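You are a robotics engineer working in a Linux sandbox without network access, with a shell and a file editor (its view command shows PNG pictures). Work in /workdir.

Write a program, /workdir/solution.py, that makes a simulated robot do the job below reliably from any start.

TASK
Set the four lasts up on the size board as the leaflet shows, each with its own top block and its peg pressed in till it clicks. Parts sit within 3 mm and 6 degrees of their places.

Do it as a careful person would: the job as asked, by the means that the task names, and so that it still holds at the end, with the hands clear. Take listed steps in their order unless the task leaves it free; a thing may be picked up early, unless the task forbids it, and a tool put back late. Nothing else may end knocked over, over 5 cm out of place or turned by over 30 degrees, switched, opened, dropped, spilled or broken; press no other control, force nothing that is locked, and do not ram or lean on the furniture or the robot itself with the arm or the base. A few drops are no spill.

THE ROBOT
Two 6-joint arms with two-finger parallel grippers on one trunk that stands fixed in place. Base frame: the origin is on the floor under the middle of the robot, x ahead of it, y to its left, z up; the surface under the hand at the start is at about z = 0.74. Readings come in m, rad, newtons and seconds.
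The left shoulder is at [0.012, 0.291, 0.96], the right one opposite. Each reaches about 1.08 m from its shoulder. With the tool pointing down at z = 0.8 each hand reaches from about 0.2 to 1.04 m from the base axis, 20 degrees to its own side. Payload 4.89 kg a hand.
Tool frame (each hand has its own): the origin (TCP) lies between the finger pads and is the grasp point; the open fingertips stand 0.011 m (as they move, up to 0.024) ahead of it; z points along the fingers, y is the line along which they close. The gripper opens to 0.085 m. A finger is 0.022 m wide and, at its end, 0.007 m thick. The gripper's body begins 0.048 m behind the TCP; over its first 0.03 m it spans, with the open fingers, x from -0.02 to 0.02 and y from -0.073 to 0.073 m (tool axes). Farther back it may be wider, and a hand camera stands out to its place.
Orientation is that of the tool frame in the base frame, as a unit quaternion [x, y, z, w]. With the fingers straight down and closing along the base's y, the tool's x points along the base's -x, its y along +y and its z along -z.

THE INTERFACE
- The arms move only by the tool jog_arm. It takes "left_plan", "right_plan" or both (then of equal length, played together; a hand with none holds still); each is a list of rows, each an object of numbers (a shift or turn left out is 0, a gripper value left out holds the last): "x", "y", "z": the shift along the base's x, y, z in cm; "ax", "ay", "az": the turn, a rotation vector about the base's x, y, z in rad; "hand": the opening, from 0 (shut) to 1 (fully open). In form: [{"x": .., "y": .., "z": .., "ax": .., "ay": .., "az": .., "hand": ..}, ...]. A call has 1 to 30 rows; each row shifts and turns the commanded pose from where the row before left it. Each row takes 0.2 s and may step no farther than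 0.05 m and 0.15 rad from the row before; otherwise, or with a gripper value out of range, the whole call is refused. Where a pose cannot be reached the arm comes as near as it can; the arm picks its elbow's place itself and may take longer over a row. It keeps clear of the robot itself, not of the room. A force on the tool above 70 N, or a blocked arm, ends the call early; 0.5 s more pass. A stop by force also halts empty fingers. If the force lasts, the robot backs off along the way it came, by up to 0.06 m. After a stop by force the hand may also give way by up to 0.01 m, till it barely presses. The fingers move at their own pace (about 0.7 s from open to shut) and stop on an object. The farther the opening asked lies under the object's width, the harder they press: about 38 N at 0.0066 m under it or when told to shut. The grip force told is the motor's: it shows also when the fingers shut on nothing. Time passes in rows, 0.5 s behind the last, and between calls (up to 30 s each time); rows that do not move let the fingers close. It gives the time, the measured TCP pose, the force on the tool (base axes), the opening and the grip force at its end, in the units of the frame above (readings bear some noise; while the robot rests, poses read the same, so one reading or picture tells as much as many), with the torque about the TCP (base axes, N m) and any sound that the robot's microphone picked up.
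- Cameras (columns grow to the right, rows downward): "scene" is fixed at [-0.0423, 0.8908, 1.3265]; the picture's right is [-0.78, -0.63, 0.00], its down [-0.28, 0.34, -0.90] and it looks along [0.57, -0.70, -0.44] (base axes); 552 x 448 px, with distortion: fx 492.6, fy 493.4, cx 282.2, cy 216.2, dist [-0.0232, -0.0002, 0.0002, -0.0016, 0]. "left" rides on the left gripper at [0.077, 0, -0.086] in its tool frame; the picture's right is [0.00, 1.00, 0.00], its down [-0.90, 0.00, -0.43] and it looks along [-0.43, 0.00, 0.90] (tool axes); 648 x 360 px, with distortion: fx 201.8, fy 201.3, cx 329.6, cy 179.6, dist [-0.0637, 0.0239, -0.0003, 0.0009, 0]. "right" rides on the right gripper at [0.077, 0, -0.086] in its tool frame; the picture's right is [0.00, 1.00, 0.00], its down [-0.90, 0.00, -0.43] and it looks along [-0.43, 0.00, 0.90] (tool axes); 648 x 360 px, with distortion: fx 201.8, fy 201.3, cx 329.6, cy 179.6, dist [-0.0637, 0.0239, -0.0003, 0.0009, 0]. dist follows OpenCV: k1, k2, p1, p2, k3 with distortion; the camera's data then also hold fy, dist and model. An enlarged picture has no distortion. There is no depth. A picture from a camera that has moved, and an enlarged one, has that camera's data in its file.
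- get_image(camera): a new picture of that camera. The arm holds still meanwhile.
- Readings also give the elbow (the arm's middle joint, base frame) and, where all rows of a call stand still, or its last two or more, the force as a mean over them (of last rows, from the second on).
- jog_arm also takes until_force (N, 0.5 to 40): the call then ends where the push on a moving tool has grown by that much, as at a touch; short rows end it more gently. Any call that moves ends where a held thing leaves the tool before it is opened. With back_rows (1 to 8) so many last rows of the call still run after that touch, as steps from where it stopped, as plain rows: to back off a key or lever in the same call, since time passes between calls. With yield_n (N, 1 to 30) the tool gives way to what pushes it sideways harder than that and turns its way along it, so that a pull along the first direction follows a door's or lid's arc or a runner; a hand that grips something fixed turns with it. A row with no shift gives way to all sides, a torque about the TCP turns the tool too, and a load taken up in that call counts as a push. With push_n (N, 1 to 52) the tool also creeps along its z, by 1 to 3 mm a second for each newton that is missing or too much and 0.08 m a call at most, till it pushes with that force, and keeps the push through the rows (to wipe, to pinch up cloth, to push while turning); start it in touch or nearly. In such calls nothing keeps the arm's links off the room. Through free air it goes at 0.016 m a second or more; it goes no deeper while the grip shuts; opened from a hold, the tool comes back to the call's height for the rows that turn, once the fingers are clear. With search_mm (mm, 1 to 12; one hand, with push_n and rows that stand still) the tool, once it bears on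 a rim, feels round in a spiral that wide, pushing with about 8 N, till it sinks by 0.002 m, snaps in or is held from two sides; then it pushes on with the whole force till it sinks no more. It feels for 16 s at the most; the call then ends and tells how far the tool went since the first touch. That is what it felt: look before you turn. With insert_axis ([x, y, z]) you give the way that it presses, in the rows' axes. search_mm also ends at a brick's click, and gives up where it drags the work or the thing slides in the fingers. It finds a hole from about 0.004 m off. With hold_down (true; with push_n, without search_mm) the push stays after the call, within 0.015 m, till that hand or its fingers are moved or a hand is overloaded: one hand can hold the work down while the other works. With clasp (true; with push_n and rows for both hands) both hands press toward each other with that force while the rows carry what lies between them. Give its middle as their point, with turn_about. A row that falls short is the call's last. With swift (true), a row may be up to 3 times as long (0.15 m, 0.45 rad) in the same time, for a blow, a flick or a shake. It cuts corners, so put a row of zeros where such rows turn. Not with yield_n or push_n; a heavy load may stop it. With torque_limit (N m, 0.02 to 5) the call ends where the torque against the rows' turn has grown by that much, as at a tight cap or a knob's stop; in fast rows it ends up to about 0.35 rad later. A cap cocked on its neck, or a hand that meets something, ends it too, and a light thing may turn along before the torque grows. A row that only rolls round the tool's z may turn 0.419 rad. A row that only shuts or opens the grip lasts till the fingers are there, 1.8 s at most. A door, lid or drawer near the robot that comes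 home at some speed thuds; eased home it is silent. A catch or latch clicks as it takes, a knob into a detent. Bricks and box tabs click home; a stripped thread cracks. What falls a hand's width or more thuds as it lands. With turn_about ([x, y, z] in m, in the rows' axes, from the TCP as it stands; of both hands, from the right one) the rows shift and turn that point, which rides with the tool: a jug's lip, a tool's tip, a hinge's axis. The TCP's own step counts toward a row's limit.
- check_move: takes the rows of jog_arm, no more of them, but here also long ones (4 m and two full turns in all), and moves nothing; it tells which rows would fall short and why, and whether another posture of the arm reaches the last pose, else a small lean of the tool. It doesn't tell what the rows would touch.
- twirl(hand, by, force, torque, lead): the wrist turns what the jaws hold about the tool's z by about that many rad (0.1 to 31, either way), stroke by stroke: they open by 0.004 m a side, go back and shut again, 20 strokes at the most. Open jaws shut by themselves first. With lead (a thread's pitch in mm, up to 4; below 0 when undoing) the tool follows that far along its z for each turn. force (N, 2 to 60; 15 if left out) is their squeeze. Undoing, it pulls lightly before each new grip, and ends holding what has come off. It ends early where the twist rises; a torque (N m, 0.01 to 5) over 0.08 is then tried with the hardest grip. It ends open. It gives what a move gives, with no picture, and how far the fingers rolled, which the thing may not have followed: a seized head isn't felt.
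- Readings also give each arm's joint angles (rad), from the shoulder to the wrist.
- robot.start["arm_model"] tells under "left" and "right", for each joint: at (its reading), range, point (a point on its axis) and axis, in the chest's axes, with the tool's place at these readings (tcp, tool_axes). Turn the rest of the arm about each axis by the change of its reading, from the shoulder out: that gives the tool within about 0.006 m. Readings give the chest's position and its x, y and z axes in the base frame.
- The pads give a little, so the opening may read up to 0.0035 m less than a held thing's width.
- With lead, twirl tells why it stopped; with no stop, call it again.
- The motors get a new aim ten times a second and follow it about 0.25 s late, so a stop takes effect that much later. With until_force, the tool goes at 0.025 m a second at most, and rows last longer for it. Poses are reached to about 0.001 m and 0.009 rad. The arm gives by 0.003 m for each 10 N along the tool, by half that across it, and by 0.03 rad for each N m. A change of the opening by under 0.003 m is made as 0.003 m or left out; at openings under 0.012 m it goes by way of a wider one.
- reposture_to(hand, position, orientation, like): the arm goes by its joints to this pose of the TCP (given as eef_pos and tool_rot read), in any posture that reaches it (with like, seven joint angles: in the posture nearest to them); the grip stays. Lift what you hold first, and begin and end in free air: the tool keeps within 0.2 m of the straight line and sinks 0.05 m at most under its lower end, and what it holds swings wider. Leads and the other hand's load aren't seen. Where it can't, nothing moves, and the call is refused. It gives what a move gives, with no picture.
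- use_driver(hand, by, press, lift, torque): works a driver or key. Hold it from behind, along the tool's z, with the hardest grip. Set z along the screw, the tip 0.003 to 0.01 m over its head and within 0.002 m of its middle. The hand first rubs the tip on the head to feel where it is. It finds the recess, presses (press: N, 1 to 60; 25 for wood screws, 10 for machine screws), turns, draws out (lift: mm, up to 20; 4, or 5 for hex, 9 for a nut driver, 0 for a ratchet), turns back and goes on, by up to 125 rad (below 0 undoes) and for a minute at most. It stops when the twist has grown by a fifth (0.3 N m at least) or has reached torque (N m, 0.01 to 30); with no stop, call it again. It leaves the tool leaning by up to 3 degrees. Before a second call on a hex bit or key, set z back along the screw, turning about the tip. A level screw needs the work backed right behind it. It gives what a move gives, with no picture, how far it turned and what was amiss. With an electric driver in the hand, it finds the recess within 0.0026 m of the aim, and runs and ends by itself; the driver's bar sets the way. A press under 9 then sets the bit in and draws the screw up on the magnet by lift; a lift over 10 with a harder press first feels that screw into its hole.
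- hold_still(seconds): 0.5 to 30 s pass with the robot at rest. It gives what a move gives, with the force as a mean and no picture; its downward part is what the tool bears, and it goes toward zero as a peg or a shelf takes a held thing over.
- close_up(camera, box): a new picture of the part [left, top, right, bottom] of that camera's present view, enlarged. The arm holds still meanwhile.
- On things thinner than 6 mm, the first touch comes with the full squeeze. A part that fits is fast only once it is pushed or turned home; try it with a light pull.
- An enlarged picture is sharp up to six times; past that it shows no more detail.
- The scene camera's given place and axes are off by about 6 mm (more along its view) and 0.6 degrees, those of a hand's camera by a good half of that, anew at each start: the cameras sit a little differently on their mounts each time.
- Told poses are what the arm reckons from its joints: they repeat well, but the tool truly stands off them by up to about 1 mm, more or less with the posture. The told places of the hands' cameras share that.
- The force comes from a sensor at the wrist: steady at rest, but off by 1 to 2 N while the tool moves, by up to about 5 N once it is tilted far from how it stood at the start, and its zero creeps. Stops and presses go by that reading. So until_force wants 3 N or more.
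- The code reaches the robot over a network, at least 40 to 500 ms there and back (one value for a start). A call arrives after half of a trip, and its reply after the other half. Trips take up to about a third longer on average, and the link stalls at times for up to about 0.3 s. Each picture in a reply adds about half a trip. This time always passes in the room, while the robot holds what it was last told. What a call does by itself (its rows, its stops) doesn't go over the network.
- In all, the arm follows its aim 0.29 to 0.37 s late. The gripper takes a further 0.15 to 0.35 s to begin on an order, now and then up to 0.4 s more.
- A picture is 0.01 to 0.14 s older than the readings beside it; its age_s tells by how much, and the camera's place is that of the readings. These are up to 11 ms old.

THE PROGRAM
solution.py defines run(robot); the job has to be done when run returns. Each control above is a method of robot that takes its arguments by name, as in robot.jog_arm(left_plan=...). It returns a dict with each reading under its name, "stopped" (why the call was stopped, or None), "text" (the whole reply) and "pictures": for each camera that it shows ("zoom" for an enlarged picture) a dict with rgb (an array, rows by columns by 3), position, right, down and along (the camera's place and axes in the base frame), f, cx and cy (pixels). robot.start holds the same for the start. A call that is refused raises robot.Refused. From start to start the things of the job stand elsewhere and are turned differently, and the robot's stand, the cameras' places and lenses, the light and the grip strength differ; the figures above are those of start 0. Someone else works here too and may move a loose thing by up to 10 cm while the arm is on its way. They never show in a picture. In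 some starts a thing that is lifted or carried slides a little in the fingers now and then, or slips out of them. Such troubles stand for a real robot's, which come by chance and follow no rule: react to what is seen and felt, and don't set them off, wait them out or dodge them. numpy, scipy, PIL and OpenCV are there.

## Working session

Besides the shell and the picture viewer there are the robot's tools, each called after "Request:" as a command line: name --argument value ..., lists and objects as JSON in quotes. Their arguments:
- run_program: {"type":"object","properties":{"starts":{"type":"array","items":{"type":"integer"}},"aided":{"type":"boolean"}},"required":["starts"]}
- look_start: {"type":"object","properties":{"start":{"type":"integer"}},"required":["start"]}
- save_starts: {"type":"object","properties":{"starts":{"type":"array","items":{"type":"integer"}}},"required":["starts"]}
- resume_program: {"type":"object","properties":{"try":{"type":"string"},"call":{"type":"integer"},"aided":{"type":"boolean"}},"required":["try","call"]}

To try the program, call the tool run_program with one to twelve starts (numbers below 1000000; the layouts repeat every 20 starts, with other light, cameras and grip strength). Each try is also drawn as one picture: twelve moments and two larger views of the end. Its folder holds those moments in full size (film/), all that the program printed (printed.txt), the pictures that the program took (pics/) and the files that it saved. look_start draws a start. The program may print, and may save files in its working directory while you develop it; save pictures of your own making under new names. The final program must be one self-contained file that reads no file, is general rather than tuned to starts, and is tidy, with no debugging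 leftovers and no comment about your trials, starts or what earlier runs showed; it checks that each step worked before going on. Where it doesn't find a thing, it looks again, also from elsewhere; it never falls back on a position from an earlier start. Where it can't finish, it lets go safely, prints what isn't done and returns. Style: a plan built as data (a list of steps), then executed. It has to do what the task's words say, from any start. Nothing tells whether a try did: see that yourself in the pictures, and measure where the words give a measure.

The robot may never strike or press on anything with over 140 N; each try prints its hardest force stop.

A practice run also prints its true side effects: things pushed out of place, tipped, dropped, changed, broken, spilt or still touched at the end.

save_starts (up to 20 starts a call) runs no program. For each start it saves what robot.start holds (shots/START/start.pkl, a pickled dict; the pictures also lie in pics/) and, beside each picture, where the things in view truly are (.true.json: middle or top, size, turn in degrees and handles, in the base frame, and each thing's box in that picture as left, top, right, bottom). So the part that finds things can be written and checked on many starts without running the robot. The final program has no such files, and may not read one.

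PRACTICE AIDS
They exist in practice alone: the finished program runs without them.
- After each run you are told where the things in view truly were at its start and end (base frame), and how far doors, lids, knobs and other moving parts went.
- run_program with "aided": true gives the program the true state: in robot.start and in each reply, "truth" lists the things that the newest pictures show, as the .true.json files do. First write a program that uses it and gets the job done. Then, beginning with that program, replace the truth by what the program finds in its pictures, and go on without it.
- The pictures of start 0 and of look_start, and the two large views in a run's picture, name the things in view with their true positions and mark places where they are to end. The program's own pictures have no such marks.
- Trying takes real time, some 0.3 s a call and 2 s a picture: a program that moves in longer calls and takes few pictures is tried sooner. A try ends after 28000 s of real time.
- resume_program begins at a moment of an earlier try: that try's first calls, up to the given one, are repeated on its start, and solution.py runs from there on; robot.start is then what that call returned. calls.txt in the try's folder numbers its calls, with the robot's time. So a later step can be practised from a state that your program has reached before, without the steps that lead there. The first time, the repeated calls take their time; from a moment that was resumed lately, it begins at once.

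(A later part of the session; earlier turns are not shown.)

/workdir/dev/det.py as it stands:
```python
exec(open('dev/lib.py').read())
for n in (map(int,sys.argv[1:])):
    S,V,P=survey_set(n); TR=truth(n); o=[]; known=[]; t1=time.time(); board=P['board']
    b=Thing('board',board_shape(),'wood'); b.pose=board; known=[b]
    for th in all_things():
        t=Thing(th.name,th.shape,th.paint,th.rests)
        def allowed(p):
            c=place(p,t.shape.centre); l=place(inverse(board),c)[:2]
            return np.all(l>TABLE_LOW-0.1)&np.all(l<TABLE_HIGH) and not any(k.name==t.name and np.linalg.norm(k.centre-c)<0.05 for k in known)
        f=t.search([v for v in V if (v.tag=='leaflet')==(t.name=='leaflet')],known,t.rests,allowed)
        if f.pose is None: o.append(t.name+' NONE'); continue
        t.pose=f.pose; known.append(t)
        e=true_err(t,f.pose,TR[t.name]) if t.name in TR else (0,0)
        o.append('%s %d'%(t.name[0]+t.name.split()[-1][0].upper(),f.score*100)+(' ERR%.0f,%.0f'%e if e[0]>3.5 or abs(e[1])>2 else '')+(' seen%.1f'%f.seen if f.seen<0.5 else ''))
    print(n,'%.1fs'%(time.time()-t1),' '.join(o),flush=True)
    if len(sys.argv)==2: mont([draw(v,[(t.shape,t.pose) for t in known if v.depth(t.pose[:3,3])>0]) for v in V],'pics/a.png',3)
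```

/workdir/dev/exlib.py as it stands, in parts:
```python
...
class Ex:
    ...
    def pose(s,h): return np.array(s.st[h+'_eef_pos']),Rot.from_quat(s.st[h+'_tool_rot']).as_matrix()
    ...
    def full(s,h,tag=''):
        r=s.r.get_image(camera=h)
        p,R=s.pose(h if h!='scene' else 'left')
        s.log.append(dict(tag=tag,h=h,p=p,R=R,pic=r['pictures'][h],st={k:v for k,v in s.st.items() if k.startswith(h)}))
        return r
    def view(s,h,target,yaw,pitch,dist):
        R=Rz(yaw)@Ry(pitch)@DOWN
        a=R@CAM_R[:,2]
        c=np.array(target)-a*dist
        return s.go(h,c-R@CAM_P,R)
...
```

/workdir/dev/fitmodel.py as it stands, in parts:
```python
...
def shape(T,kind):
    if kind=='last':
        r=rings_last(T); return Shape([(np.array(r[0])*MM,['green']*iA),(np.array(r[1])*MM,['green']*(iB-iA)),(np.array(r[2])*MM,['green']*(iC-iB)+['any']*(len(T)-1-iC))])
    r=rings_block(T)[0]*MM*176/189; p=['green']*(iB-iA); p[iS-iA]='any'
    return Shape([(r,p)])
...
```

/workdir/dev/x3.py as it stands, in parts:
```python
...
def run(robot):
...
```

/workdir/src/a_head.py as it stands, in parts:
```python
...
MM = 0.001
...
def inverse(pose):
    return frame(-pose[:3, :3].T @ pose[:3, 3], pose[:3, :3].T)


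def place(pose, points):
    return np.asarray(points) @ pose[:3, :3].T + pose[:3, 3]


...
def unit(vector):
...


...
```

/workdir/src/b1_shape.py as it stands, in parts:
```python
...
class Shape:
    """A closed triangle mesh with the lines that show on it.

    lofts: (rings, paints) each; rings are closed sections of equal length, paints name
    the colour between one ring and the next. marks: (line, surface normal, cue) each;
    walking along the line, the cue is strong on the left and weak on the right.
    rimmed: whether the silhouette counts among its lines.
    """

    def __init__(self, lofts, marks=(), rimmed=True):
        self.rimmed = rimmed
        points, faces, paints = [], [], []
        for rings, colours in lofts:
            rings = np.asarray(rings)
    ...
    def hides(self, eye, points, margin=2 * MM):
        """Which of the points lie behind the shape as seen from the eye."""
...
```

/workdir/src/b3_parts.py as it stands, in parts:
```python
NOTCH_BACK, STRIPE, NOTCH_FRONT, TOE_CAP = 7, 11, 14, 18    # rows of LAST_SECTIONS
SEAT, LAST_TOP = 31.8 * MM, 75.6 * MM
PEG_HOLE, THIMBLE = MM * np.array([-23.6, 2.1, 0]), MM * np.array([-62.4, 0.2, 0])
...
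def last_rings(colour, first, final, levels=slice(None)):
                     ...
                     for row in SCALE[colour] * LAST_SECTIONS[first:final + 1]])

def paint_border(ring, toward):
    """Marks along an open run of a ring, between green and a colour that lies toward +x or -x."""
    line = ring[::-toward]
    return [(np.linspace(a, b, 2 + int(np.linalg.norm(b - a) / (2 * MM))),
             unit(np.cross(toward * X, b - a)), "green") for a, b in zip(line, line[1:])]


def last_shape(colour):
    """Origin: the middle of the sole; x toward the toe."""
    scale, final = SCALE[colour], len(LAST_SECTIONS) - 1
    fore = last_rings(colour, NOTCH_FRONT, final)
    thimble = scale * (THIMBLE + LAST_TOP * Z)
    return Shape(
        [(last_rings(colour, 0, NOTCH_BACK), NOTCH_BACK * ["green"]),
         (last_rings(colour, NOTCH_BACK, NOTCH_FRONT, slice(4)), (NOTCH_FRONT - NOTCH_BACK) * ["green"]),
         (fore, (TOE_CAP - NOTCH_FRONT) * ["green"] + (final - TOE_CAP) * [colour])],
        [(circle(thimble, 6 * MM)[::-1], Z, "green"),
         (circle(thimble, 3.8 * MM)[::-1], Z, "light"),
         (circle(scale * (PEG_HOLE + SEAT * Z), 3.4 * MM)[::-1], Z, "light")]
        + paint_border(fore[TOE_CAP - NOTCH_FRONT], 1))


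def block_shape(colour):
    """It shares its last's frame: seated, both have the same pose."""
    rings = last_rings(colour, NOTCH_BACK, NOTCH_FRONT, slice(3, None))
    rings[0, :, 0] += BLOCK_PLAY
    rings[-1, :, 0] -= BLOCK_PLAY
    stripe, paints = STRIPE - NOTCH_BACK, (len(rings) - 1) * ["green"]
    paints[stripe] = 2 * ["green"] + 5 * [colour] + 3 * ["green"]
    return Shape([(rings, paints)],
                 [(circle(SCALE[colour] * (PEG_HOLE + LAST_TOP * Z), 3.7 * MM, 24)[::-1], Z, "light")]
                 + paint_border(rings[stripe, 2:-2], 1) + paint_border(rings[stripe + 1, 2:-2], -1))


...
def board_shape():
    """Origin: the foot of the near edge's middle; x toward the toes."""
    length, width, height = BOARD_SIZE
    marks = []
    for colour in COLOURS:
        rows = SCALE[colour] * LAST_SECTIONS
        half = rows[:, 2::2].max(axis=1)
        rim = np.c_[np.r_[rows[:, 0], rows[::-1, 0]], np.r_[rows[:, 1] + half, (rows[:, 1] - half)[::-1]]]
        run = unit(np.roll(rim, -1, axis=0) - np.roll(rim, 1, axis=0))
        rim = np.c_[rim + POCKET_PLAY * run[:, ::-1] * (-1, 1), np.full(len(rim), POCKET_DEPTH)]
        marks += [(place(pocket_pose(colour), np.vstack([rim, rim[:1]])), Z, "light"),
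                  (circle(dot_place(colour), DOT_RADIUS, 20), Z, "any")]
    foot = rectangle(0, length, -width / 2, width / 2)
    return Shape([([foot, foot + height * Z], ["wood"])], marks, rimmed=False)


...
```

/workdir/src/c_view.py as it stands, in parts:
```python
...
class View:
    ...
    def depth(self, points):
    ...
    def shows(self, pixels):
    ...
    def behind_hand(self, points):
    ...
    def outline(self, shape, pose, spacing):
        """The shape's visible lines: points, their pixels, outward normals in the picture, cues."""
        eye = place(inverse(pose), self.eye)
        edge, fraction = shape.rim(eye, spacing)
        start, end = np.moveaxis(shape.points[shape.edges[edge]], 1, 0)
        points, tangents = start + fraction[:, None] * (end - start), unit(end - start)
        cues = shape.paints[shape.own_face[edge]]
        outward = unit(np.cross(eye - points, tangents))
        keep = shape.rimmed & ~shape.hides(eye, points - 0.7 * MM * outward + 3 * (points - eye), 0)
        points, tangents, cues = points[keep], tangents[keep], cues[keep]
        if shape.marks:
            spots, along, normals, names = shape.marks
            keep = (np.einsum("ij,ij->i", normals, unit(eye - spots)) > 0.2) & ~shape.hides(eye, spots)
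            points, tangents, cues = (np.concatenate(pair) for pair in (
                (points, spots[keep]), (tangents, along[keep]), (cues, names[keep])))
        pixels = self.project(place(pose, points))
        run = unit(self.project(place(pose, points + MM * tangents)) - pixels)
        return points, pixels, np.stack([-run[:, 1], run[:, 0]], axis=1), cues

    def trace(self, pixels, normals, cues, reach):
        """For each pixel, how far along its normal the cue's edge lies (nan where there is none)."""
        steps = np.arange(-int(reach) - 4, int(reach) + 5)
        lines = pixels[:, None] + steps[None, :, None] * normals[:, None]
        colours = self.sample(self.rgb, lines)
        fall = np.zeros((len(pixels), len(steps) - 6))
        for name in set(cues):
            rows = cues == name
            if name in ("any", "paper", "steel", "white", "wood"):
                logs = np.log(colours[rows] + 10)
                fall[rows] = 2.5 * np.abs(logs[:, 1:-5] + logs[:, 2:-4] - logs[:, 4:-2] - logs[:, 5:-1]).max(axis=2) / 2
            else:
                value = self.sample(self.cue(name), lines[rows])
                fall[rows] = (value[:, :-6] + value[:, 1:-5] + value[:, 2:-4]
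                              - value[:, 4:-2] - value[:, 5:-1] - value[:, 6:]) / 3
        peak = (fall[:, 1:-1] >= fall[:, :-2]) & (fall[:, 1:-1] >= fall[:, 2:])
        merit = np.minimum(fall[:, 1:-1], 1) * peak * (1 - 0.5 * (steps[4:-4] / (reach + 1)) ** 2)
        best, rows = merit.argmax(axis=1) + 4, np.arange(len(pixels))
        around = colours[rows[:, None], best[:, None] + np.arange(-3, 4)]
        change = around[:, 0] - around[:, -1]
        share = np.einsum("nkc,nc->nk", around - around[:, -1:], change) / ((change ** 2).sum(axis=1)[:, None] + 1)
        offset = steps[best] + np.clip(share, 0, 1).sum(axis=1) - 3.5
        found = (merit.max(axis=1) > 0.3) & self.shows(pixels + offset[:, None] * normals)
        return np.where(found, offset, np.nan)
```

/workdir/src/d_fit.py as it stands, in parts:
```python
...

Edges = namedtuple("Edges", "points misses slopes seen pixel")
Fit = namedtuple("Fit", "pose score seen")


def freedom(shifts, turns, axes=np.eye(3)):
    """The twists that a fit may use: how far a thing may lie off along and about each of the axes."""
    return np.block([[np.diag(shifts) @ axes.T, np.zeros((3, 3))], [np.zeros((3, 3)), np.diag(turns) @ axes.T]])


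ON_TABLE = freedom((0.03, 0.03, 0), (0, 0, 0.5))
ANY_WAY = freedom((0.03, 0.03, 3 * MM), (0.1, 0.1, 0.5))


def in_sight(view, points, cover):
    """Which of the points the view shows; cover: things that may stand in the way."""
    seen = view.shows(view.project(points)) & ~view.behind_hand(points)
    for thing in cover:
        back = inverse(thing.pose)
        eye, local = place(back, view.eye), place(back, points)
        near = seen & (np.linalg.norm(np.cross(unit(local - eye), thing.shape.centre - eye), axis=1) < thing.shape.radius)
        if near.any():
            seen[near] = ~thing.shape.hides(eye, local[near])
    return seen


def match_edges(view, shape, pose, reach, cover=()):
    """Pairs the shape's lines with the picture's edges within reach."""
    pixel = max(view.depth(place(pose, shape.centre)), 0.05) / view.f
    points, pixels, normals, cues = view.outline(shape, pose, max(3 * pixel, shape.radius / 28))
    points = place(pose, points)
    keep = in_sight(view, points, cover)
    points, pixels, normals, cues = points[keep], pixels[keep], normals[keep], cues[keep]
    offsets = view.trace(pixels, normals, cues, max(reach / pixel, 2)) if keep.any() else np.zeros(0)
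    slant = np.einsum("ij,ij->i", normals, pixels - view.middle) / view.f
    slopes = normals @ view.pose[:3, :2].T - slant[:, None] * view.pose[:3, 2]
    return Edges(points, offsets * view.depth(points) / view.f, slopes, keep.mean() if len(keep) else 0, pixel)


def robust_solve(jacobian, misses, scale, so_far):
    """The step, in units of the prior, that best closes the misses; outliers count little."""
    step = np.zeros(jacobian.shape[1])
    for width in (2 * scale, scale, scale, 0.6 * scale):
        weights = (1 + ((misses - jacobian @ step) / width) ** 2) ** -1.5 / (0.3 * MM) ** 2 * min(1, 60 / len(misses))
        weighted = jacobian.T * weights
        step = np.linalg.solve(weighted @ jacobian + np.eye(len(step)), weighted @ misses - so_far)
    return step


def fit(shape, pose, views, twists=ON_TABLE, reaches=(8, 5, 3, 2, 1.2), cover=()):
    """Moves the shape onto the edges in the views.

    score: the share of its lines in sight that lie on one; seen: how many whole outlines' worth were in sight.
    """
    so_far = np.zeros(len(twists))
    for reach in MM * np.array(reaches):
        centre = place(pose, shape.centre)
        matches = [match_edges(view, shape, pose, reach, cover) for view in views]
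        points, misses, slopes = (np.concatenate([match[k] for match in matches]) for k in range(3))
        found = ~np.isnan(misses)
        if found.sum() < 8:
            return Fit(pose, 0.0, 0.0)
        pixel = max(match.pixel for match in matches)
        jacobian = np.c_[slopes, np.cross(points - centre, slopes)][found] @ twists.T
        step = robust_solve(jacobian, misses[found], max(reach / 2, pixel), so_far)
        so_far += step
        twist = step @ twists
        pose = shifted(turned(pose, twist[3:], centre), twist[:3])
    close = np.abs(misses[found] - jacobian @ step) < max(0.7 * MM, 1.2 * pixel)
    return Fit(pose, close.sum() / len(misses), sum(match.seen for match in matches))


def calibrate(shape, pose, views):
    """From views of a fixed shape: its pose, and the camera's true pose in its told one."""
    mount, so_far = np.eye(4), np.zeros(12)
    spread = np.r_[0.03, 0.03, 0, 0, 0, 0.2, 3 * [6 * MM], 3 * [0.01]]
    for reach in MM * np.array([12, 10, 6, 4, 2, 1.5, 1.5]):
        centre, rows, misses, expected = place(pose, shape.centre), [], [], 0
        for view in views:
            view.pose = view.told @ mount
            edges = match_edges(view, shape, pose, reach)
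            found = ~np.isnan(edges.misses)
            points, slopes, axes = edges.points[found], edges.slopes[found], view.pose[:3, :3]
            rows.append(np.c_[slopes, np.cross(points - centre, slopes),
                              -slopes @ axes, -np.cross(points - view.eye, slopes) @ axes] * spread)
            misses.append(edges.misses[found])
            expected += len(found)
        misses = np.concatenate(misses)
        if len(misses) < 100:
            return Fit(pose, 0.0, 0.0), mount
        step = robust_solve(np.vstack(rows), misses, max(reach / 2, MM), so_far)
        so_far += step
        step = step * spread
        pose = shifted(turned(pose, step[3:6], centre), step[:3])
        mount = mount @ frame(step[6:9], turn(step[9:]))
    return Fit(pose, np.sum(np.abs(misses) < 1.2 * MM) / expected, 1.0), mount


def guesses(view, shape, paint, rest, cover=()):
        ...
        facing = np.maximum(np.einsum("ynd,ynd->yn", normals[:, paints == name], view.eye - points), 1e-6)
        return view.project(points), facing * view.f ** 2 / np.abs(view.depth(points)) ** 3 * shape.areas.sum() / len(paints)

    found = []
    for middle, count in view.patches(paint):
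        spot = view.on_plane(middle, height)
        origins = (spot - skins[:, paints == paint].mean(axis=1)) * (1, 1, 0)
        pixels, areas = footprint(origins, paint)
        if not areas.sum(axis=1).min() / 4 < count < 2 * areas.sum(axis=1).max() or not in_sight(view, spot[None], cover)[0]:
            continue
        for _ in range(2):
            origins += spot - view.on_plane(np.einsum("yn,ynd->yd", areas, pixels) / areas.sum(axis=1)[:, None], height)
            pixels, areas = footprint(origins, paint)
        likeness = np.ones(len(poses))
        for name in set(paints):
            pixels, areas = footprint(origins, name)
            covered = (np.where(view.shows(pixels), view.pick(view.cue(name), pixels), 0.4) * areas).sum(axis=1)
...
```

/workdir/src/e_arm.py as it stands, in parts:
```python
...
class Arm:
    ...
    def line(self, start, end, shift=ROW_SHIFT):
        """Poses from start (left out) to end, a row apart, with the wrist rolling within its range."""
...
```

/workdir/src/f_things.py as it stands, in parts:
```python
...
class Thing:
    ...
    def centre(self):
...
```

```bash
cd /workdir && head -58 runs/012_start40/printed.txt | cut -c1-130; ls runs/012_start40 | head -80 | tr '\n' ' '; cat dev/mont.py
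```

```text
stock [] 80.3
== white last left 0.3 t 0
 hover 0.99 0.92 [-0.09 -0.01  0.    0.    0.   -0.19]
 at False [ 0.06 -0.08  0.25  0.24  0.08  0.09]
 width 28.5 of 27.5 41.1 [-0.42 -0.57  1.27] [0.06 0.02 0.25 0.36 0.07 0.09]
  lifted 0.97 0.76 [ 1.   -0.12  0.73  1.   -6.76  1.8 ] open 28.5 [ 0.5 -0.4 -3.1]
  over 0.98 0.76 [ 0.39 -0.01 -0.5   0.01 -0.55  0.02] open 28.5 [ 0.  -1.6 -2.7]
  base 0.95 0.42 [ 0.81  0.66  0.    0.    0.   -0.2 ]
  over 0.97 0.76 [ 0.13 -0.01 -0.09 -0.07 -0.12 -0.05] open 28.5 [-0.5 -1.  -2.6]
  base 0.97 0.43 [ 0.15 -0.14  0.    0.    0.    0.07]
 down True [ 0.25 -0.41 -0.3  -0.17 -0.16 -0.11] [ 0.2 -0.6 -1.7] stopped in row 8 (left hand): the force on the tool changed by a
 after 0.85 1.00 [ 0.33 -0.64  0.16  0.05 -0.19 -0.17]
== blue last right 0.3 t 0
 hover 0.97 0.97 [ 0.48  0.06  0.    0.    0.   -0.1 ]
 at False [-0.17  0.67 -0.25  0.26  0.03 -0.35]
 width 26.2 of 25.6 41.2 [-0.21 -0.06  0.38] [-0.37  0.67 -0.05  0.25  0.03 -0.25]
  lifted 0.92 0.75 [-0.36 -0.08  0.1   0.37 -1.86  0.64] open 26.2 [-0.4  0.3 -2.5]
  over 0.91 0.75 [ 0.25  0.1  -0.11 -0.15 -0.85  0.11] open 26.2 [ 0.2  0.  -2.1]
  base 0.98 0.53 [-0.74 -2.35  0.    0.    0.    0.48]
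  over 0.94 0.75 [ 0.21  0.   -0.31  0.09 -0.24  0.04] open 26.2 [ 0.3  0.  -2.3]
  base 0.96 0.53 [ 0.06 -0.08  0.    0.    0.   -0.02]
 down True [ 0.32 -0.08 -0.11 -0.14 -0.26  0.18] [-0.2  0.5 -1.5] topped in row 8 (right hand): the force on the tool changed by a
 after 0.85 1.00 [ 0.32 -0.32  0.2   0.37  0.52 -0.26]
== yellow last left 0.7 h 0
 hover 0.94 1.00 [ 0.97  0.    0.    0.    0.   -0.63]
 at False [ 0.67  0.07 -0.33 -0.04  0.47  0.16]
 width 24.7 of 23.7 40.7 [-0.55 -0.48  1.12] [ 0.67 -0.03 -0.33 -0.04  0.47  0.16]
  lifted 1.00 0.33 [-0.6  -0.06 -0.47 -0.23  0.38  0.47] open 24.3 [-0.3 -0.9 -1.8]
  over 0.94 0.32 [-0.28  0.    0.36 -0.    0.15 -0.42] open 24.3 [ 0.1 -0.4 -2.1]
  base 1.00 0.20 [-1.06  1.34  0.    0.    0.   -0.35]
  over 0.93 0.32 [ 0.07  0.05 -0.18 -0.03 -0.18 -0.49] open 24.3 [ 0.  -0.6 -1.6]
  base 0.98 0.20 [-0.12  0.31  0.    0.    0.    0.01]
 down True [ 0.11  0.23  3.37  0.15 -0.33  0.05] [ 2.3  1.1 -1.3] stopped in row 8 (left hand): the force on the tool changed by a
 after 0.94 0.81 [-2.11 -0.1   0.27 -0.23  2.11 -0.05]
== red last right 0.3 t 0
 hover 0.99 1.00 [ 0.26 -0.53  0.    0.    0.   -0.24]
 at False [-0.18  0.07  0.5   0.    0.    0.17]
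 width 22.4 of 21.8 40.8 [-0.07  0.17  0.56] [-0.18  0.07  0.5   0.    0.   -0.3 ]
  lifted 0.91 0.79 [ 0.76 -0.15 -0.01 -0.35 -0.49  1.93] open 22.4 [ 0.  -0.1 -1.9]
  over 0.93 0.80 [ 0.09  0.04  0.02 -0.15 -0.12 -0.07] open 22.4 [-0.6  0.  -1. ]
  base 0.87 0.20 [ 1.46 -1.86  0.    0.    0.    0.61]
  over 0.94 0.80 [ 0.06 -0.   -0.02 -0.03 -0.07  0.02] open 22.4 [-0.1  0.3 -0.9]
  base 0.91 0.20 [ 0.27  0.1   0.    0.    0.   -0.01]
 down True [0.76 0.38 0.74 0.15 0.1  0.12] [-0.2  0.2  0.8] topped in row 8 (right hand): the force on the tool changed by as much
 after 0.88 1.00 [ 0.65 -0.42 -0.18 -0.08 -0.94 -0.15]
== white top block right 1.9 h 0
 hover 1.00 0.98 [ 0.56 -0.78  0.    0.    0.   -0.45]
 at False [ 0.69 -0.28 -0.28 -0.18  0.14  0.34]
 width 29.6 of 28.5 40.8 [0.03 0.07 0.66] [ 0.79 -0.28 -0.18 -0.18  0.14  0.34]
  lifted 0.71 0.54 [-2.18  0.02  0.11  0.31  7.53  1.31] open 29.6 [-0.4  0.  -0.4]
  over 0.55 0.76 [ 6.11 -0.39 -4.66  1.31 -0.01  0.04] open 29.6 [-0.4 -0.3  0.2]
  base 0.69 0.48 [ 1.   -1.39  0.    0.    0.    0.23]
  over 0.56 0.78 [-0.23  0.16  0.22 -0.3  -0.14 -1.11] open 29.6 [-0.3  0.1 -0.2]
  base 0.65 0.47 [-0.15  0.55  0.    0.    0.    0.55]
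 down True [ 0.16  0.6  12.34  0.33 -0.44  0.04] [ 0.   0.  -0.3] topped in row 6 (right hand): the force on the tool changed by a
 after 0.43 0.91 [-19.54  -1.43  11.18   0.56   9.14  -0.8 ]
== blue top block left 2.0 t 0
 hover 1.00 1.00 [-0.2   0.65 -0.    0.    0.   -0.02]
calls.txt film film.png o001.png o002.png o003.png o004.png o005.png o006.png o007.png o008.png o009.png o010.png o011.png o012.png o013.png o014.png o015.png o016.png o017.png o018.png o019.png o020.png o021.png o022.png o023.png o024.png o025.png o026.png o027.png o028.png o029.png o030.png o031.png o032.png o033.png o034.png o035.png o036.png o037.png o038.png o039.png o040.png o041.png o042.png pics printed.txt solution.py import sys
from PIL import Image
def mont(files,out,cols=2,scale=1.0):
    ims=[Image.open(f).convert('RGB') if isinstance(f,str) else Image.fromarray(f) for f in files]
    ims=[i.resize((int(i.width*scale),int(i.height*scale)),Image.LANCZOS) if scale!=1 else i for i in ims]
    w=max(i.width for i in ims);h=max(i.height for i in ims)
    rows=(len(ims)+cols-1)//cols
    M=Image.new('RGB',(w*cols,h*rows))
    for k,i in enumerate(ims): M.paste(i,((k%cols)*w,(k//cols)*h))
    M.save(out)
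if __name__=='__main__':
    mont(sys.argv[4:],sys.argv[1],int(sys.argv[2]),float(sys.argv[3]))
```

View /workdir/runs/012_start40/film.png

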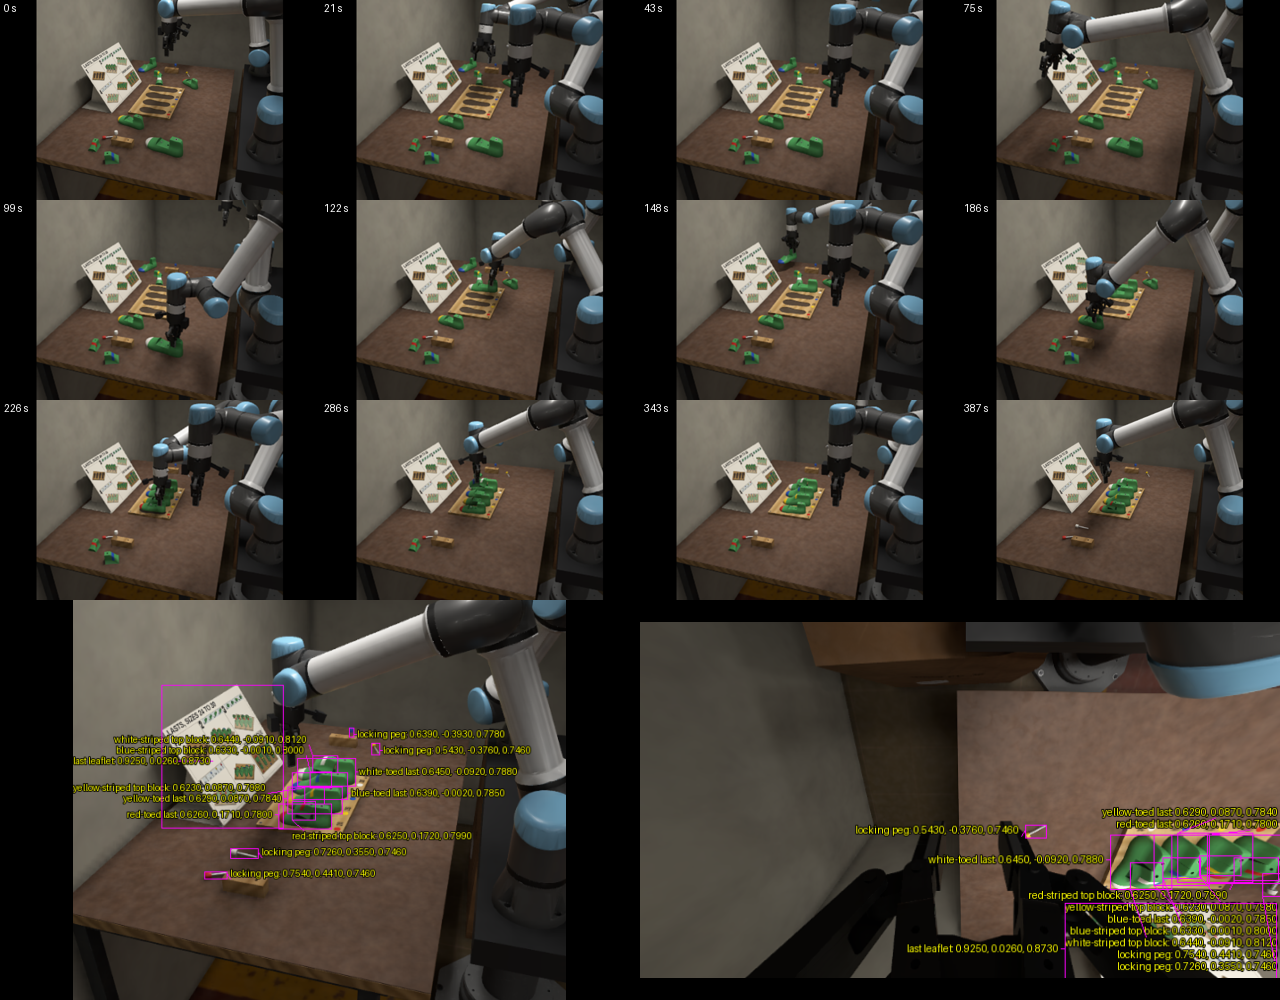

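```bash
cd /workdir && sed -n 58,82p runs/012_start40/printed.txt | cut -c1-100; python3 dev/mont.py pics/a.png 3 1 runs/012_start40/o0{22,23,24,25,27,29,30,34,35,37,39,40}.png
```

```text
 hover 1.00 1.00 [-0.2   0.65 -0.    0.    0.   -0.02]
 at False [ 0.1  -0.28 -0.96 -0.02  0.11  0.06]
 width 30.8 of 26.5 40.5 [-0.02 -0.47  0.45] [ 0.1  -0.18 -0.66  0.02 -0.11 -0.08]
  lifted 0.92 0.71 [ 0.55  0.42 -1.83 -0.19 -0.13 -0.08] open 30.8 [ 0.1 -0.8 -0.4]
  over 0.74 0.73 [ 1.5  -0.79  0.83 -1.24 -0.25  2.04] open 27.4 [ 0.2 -0.5  0.2]
  base 0.93 0.46 [ 0.06  0.87  0.    0.    0.   -0.22]
  over 0.71 0.73 [ 0.09 -0.11 -0.22 -0.02 -0.79  0.1 ] open 27.4 [ 0.7 -0.6  0.5]
  base 0.88 0.59 [ 0.1   0.16  0.    0.    0.   -0.16]
 down True [ 1.08 -0.23  0.41 -0.08  0.03  0.12] [ 0.  -0.8  1.4] topped in row 10 (left hand): the 
 after 0.43 1.00 [-9.29 -1.94 16.46 -3.05 14.14  1.09]
== yellow top block right 1.9 t 0
 hover 1.00 1.00 [ 0.48 -0.06  0.    0.    0.    0.11]
 at False [ 0.61  0.11 -0.32 -0.02 -0.34 -0.19]
 width 28.5 of 24.6 41.1 [ 0.   -0.15  0.39] [ 0.51  0.21 -0.32 -0.22  0.13 -0.07]
  lifted 0.96 0.69 [ 1.45  0.25 -0.95 -0.25  0.14  0.1 ] open 28.5 [-0.3 -0.1 -0.5]
  over 0.84 0.84 [ 0.03  0.11  0.29  0.11  0.02 -0.2 ] open 28.5 [-0.3  0.  -0.5]
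  base 0.74 0.41 [-1.2  -1.08  0.    0.    0.    0.37]
  over 0.74 0.84 [ 0.16 -0.12 -0.19 -0.23  0.22 -0.14] open 28.5 [-0.4  0.   0.3]
  base 0.67 0.59 [-0.03 -0.14  0.    0.    0.   -0.05]
 down True [ 0.4   0.65  1.5  -0.02 -0.38 -0.13] [-0.1  0.2  2.2] opped in row 10 (right hand): the 
 after 0.44 1.00 [-13.14   1.1   12.56   0.82  17.    -0.09]
== red top block left 1.9 h 0
 hover 1.00 1.00 [-0.08  0.77 -0.    0.    0.   -1.04]
 at False [ 0.27 -0.08 -0.56 -0.   -0.16  0.1 ]
 width 27.4 of 22.6 40.9 [-0.03 -0.78  0.89] [ 0.27 -0.08 -0.56 -0.24  0.25 -0.3 ]
```

View /workdir/pics/a.png

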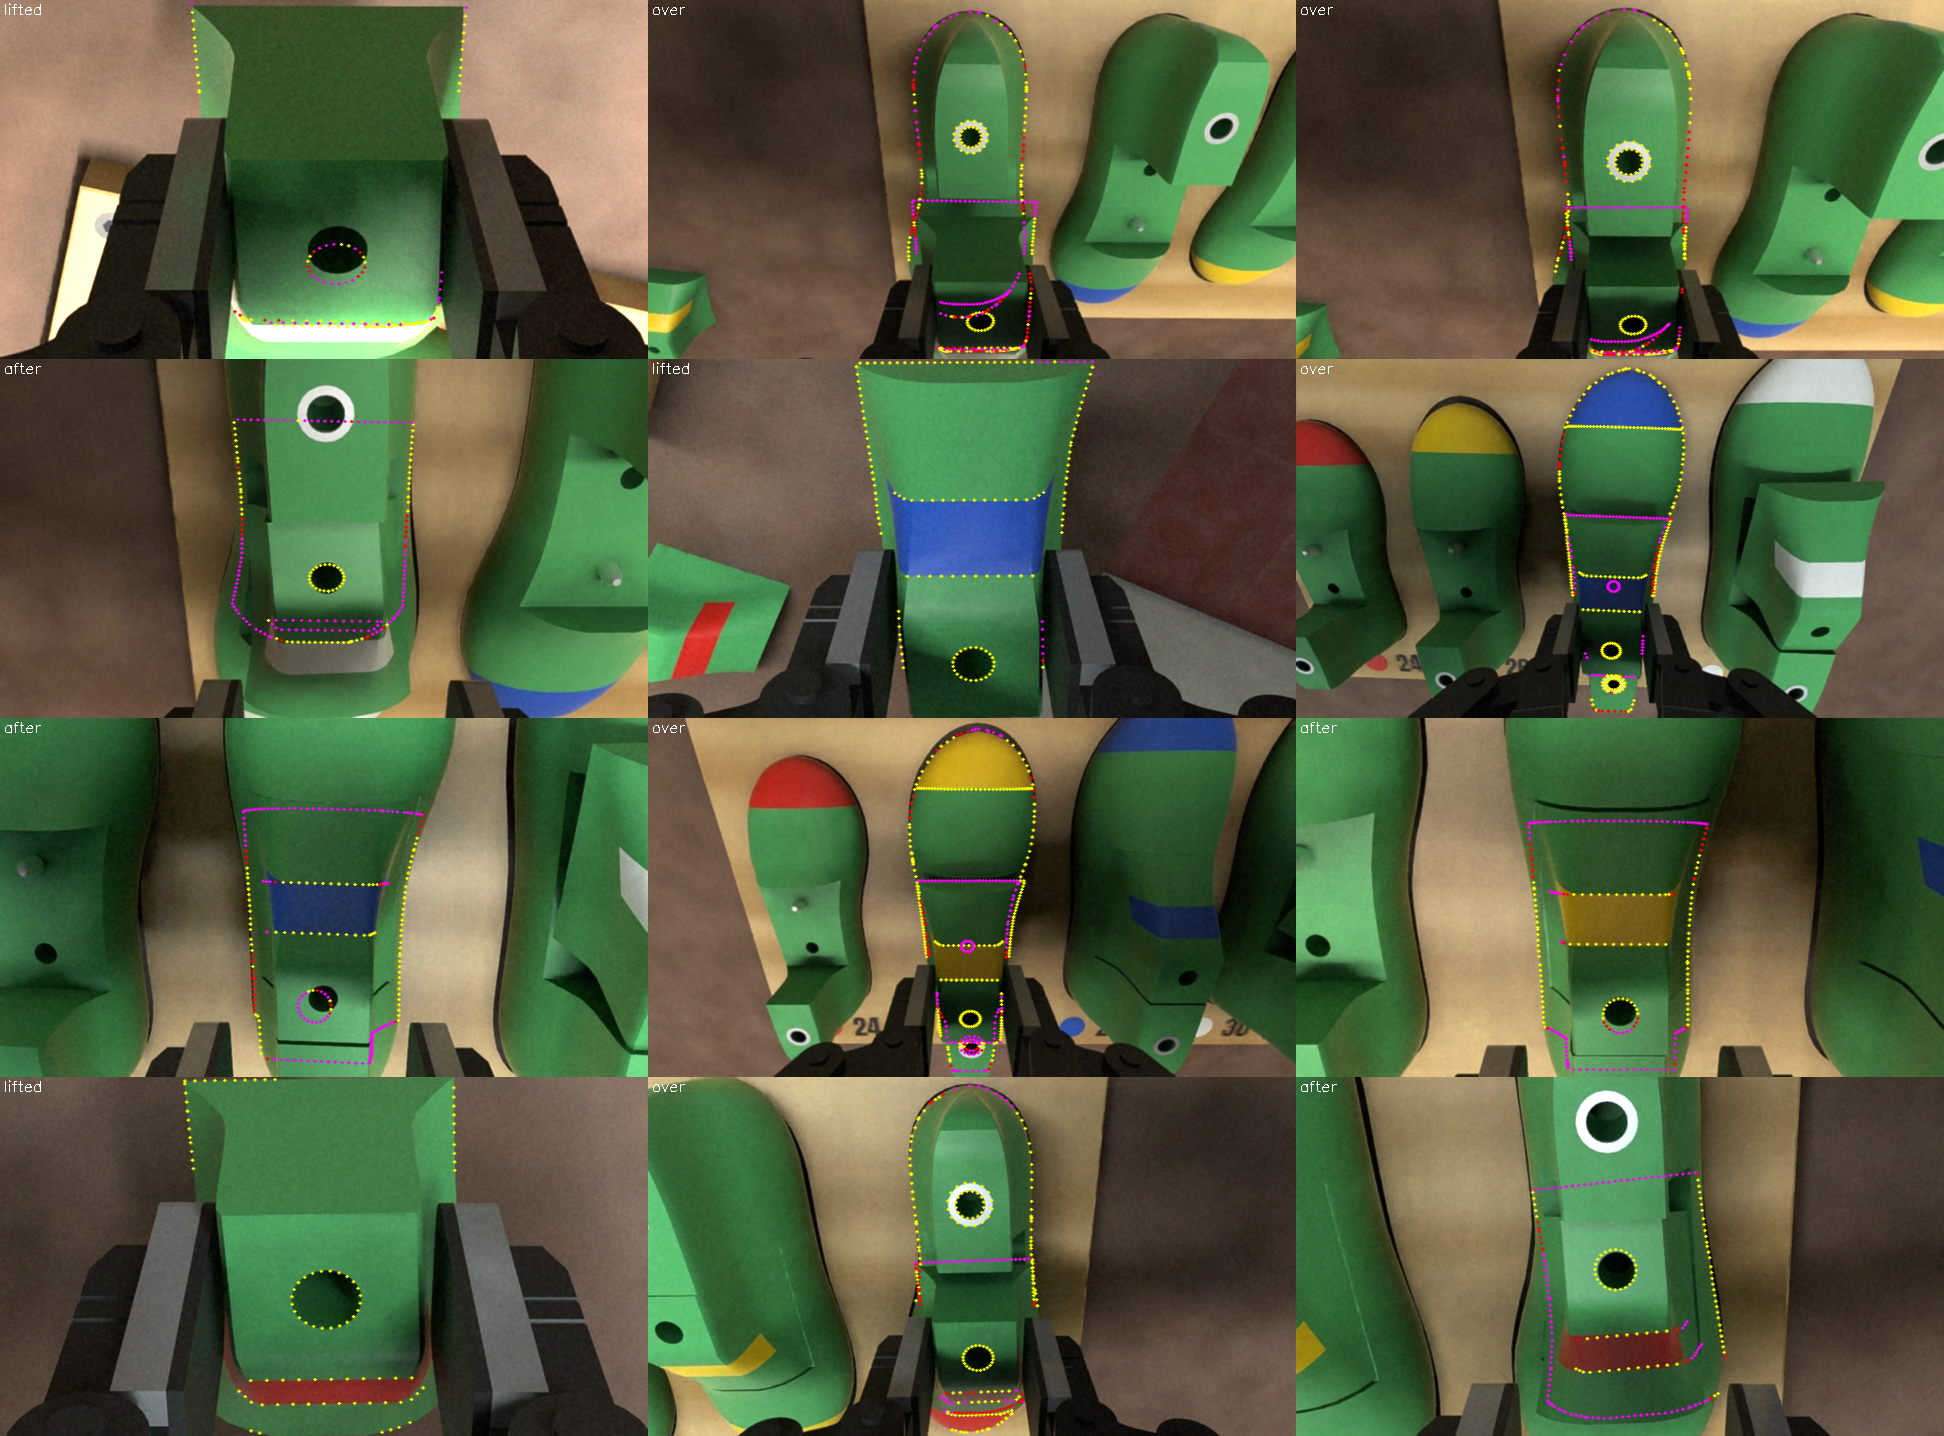

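```bash
cd /workdir && python3 dev/mont.py pics/a.png 3 1 runs/012_start40/o0{02,04,05,12,14,15}.png; python3 -c "
import pickle,numpy as np
d=pickle.load(open('shots/0/start.pkl','rb'));print(np.round(d['arm_model']['left']['range'],2).tolist()); print([k for k in d]); print({k:(v if k!='rgb' else v.shape) for k,v in d['pictures']['scene'].items()})"; tail -4 runs/012_start40/calls.txt | cut -c1-300
```

```text
[[-2.97, 2.97], [-1.66, 1.95], [0.0, 0.0], [0.03, 2.86], [-1.15, 4.76], [-2.97, 2.97], [-3.05, 3.05]]
['stopped', 'text', 't', 'left_eef_pos', 'left_tool_rot', 'left_contact_force', 'left_wrist_torque', 'left_opening', 'left_finger_force', 'left_joint angles', 'left_elbow', 'right_eef_pos', 'right_tool_rot', 'right_contact_force', 'right_wrist_torque', 'right_opening', 'right_finger_force', 'right_joint angles', 'right_elbow', 'chest position', 'chest axes', 'pictures', 'arm_model']
{'position': array([-0.0423,  0.8908,  1.3265]), 'right': array([-0.7767, -0.6299,  0.    ]), 'down': array([-0.2778,  0.3425, -0.8975]), 'along': array([ 0.5653, -0.6971, -0.441 ]), 'f': 492.6, 'cx': 282.2, 'cy': 216.2, 'fy': 493.4, 'dist': array([-0.0232, -0.0002,  0.0002, -0.0016,  0.    ]), 'model': 'radial', 'age_s': 0.107, 'rgb': (448, 552, 3)}
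194 381.8 s jog_arm
195 384.0 s jog_arm
196 384.1 s close_up
197 387.4 s jog_arm
```

View /workdir/pics/a.png

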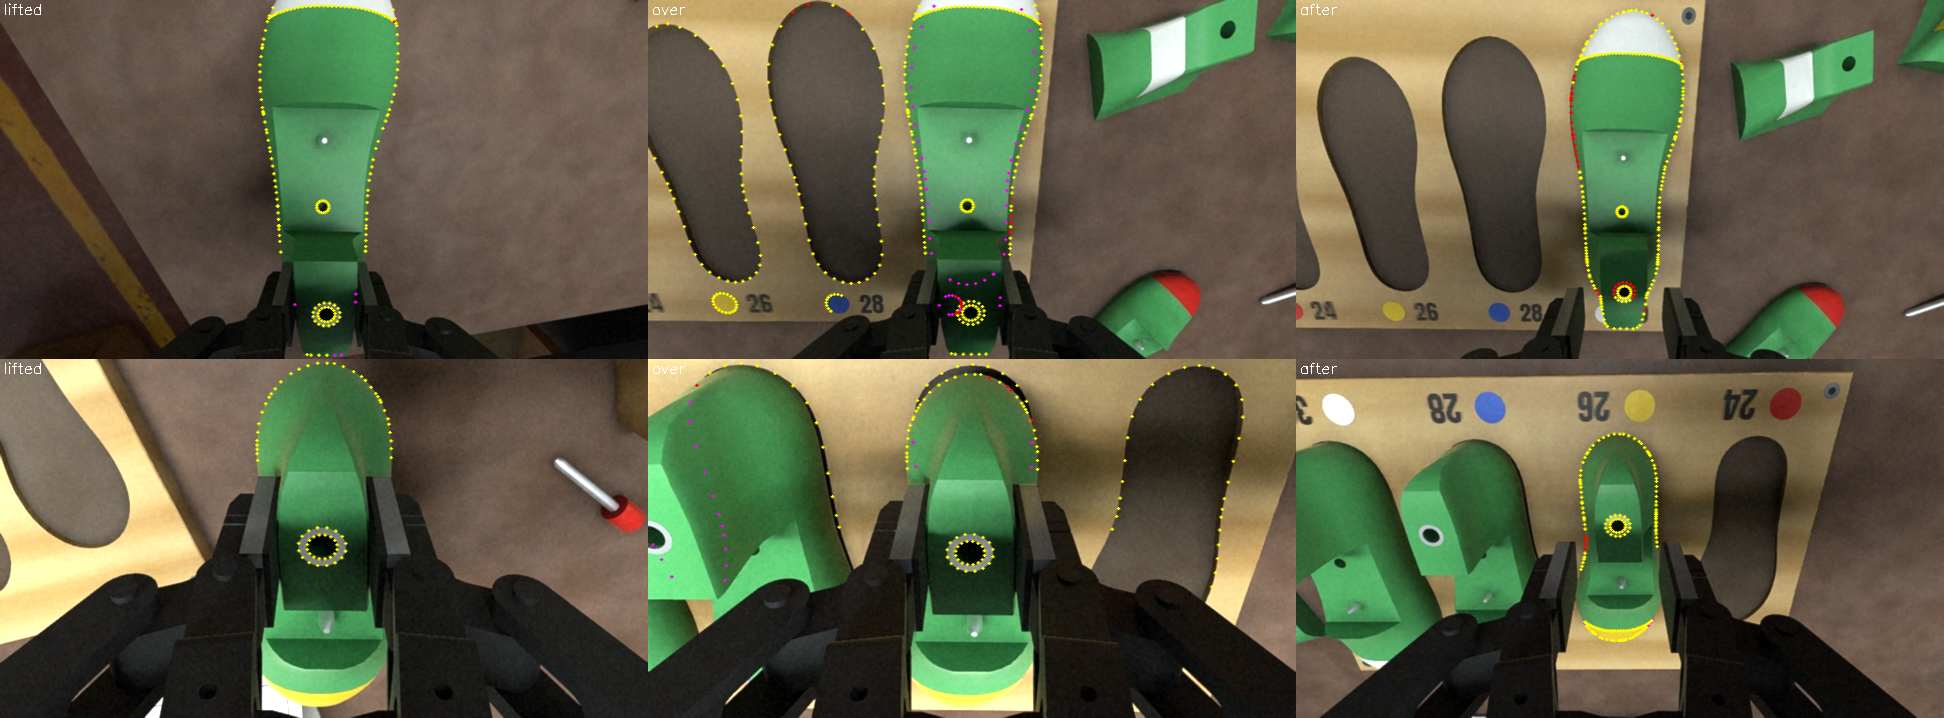

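```bash
cd /workdir && python3 - <<'E'
p='src/b1_shape.py'; s=open(p).read()
s=s.replace('''    the colour between one ring and the next. marks: (line, surface normal, cue) each;
    walking along the line, the cue is strong on the left and weak on the right.''','''    the colour between one ring and the next. marks: (line, surface normal or zeros, cue) each;
    walking along the line, the cue is strong on the left and weak on the right.''')
open(p,'w').write(s)

p='src/b3_parts.py'; s=open(p).read()
old=s[s.index('def paint_border'):s.index('def last_shape')]
new='''def divided(line, step):
    return [np.linspace(a, b, 2 + int(np.linalg.norm(b - a) / step)) for a, b in zip(line, line[1:])]


def paint_border(ring, toward):
    """Marks along an open run of a ring, between green and a colour that lies toward +x or -x."""
    return [(piece, unit(np.cross(toward * X, piece[1] - piece[0])), "green") for piece in divided(ring[::-toward], 2 * MM)]


def creases(ring):
    """Marks along the sharp edges round a flat end face."""
    return [(piece, np.zeros(3), "shade") for piece in divided(np.vstack([ring, ring[:1]]), 3 * MM)]


'''
s=s.replace(old,new)
s=s.replace('''    thimble = scale * (THIMBLE + LAST_TOP * Z)
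''','''    notch = last_rings(colour, NOTCH_BACK, NOTCH_FRONT, slice(3, None))
    thimble = scale * (THIMBLE + LAST_TOP * Z)
''')
s=s.replace('''        + paint_border(fore[TOE_CAP - NOTCH_FRONT], 1))''','''        + paint_border(fore[TOE_CAP - NOTCH_FRONT], 1) + creases(notch[0]) + creases(notch[-1]))''')
s=s.replace('''paint_border(rings[stripe + 1, 2:-2], -1))''','''paint_border(rings[stripe + 1, 2:-2], -1)
                 + creases(rings[0]) + creases(rings[-1]))''')
s=s.replace('Z, "any")]','Z, "shade")]')
open(p,'w').write(s)

p='src/c_view.py'; s=open(p).read()
s=s.replace('("any", "paper", "steel", "white", "wood")','("shade", "paper", "steel", "white", "wood")')
s=s.replace('''            keep = (np.einsum("ij,ij->i", normals, unit(eye - spots)) > 0.2) & ~shape.hides(eye, spots)
''','''            keep = (np.einsum("ij,ij->i", normals, unit(eye - spots)) > 0.2) | ~normals.any(axis=1)
            keep &= ~shape.hides(eye, spots) & (np.linalg.norm(np.cross(along, unit(eye - spots)), axis=1) > 0.4)
''')
open(p,'w').write(s)

p='src/d_fit.py'; s=open(p).read()
old=s[s.index('Edges = '):s.index('def robust_solve')]
new='''Edges = namedtuple("Edges", "points misses slopes seen pixel")
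Fit = namedtuple("Fit", "pose score seen")


def freedom(shifts, turns, axes=np.eye(3), lever=np.zeros(3)):
    """The twists that a fit may use: how far a thing may lie off along and about each of the axes.

    lever leads from the point about which it turns to its centre.
    """
    turns = np.diag(turns) @ axes.T
    return np.block([[np.diag(shifts) @ axes.T, np.zeros((3, 3))], [np.cross(turns, lever), turns]])


ON_TABLE = freedom((0.03, 0.03, 0), (0, 0, 0.5))
NEARLY_LEVEL = freedom((0.01, 0.01, MM), (0.02, 0.02, 0.2))
ANY_WAY = freedom((0.02, 0.02, 0.01), (0.3, 0.3, 0.5))


def behind(view, points, things):
    """Which of the points lie behind one of the things."""
    hidden = np.zeros(len(points), bool)
    for thing in things:
        back = inverse(thing.pose)
        eye, local = place(back, view.eye), place(back, points)
        near = np.linalg.norm(np.cross(unit(local - eye), thing.shape.centre - eye), axis=1) < thing.shape.radius
        if near.any():
            hidden[near] |= thing.shape.hides(eye, local[near])
    return hidden


def match_edges(view, shape, pose, reach, others=()):
    """Pairs the shape's lines with the picture's edges within reach. Against another green
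    thing an outline shows by its shade alone, and an edge of shade need not show at all."""
    pixel = max(view.depth(place(pose, shape.centre)), 0.05) / view.f
    points, pixels, normals, cues, on_rim = view.outline(shape, pose, max(3 * pixel, shape.radius / 28))
    points = place(pose, points)
    beyond = view.eye + 3 * (points + MM * normals @ view.pose[:3, :2].T - view.eye)
    green = [thing for thing in others if "green" in thing.shape.paints]
    cues = np.where(on_rim & (cues == "green") & behind(view, beyond, green), "shade", cues)
    keep = view.shows(pixels) & ~view.behind_hand(points) & ~behind(view, points, others)
    seen, offsets = keep.sum() / max(len(keep), 1), np.full(len(keep), np.nan)
    if keep.any():
        offsets[keep] = view.trace(pixels[keep], normals[keep], cues[keep], max(reach / pixel, 2))
    keep &= (cues != "shade") | ~np.isnan(offsets)
    slant = np.einsum("ij,ij->i", normals, pixels - view.middle) / view.f
    slopes = normals @ view.pose[:3, :2].T - slant[:, None] * view.pose[:3, 2]
    return Edges(points[keep], (offsets * view.depth(points) / view.f)[keep], slopes[keep], seen, pixel)


'''
s=s.replace(old,new)
s=s.replace('cover=()','others=()').replace('reach, cover)','reach, others)').replace("or not in_sight(view, spot[None], cover)[0]:","or behind(view, spot[None], others)[0]:")
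s=s.replace("min(1, 60 / len(misses))","min(1, trust / len(misses))").replace("def robust_solve(jacobian, misses, scale, so_far):","def robust_solve(jacobian, misses, scale, so_far, trust):")
s=s.replace('''closes the misses; outliers count little."""''','''closes the misses.

    Outliers count little, and all the misses together count as trust independent ones.
    """''')
s=s.replace("max(reach / 2, pixel), so_far)","max(reach / 2, pixel), so_far, 20)").replace("max(reach / 2, MM), so_far)","max(reach / 2, MM), so_far, 60)")
open(p,'w').write(s)

p='src/c_view.py'; s=open(p).read()
s=s.replace('''outward normals in the picture, cues."""''','''outward normals in the picture, cues,
        and whether each is on the silhouette."""''')
s=s.replace('''        points, tangents, cues = points[keep], tangents[keep], cues[keep]
''','''        points, tangents, cues, rim_count = points[keep], tangents[keep], cues[keep], keep.sum()
''').replace("np.stack([-run[:, 1], run[:, 0]], axis=1), cues\n","np.stack([-run[:, 1], run[:, 0]], axis=1), cues, np.arange(len(cues)) < rim_count\n")
open(p,'w').write(s)
p='src/f_things.py'; s=open(p).read(); s=s.replace('cover','others'); open(p,'w').write(s)
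E
cat > /tmp/cr.py <<'E'
exec(open('dev/lib.py').read())
import os
print(sorted(os.listdir('runs/012_start40/pics'))[30:40]); print(json.load(open(sorted(glob.glob('runs/012_start40/pics/*zoom.json'))[20])))
E
python3 /tmp/cr.py | cut -c1-900; python3 dev/det.py 21 28 33
```

```text
['038_zoom.json', '038_zoom.png', '040_zoom.json', '040_zoom.png', '043_zoom.json', '043_zoom.png', '045_zoom.json', '045_zoom.png', '048_zoom.json', '048_zoom.png']
{'position': [0.6467, -0.0864, 0.931], 'right': [0.0157, -0.9996, 0.0214], 'down': [-0.9496, -0.0082, 0.3135], 'along': [-0.3132, -0.0252, -0.9494], 'f': 260.9, 'cx': 319.5, 'cy': 241.5, 'age_s': 0.03}
21 4.3s lL 89 ERR5,-0 wL 93 bL 93 yL 85 rL 84 hH 74 hH 74 wB 92 bB 95 yB 88 rB 96 wP 69 bP 93 yP 90 rP 93
28 4.5s lL 100 wL 94 bL 93 yL 92 rL 94 hH 71 hH 70 wB 91 bB 92 yB 94 rB 72 ERR1,2 wP 87 bP 95 yP 94 rP 93
33 5.1s lL 92 wL 82 bL 91 yL 86 rL 84 hH 90 hH 72 wB 90 bB 81 yB 91 rB 95 wP 90 bP 95 yP 94 rP 97
```

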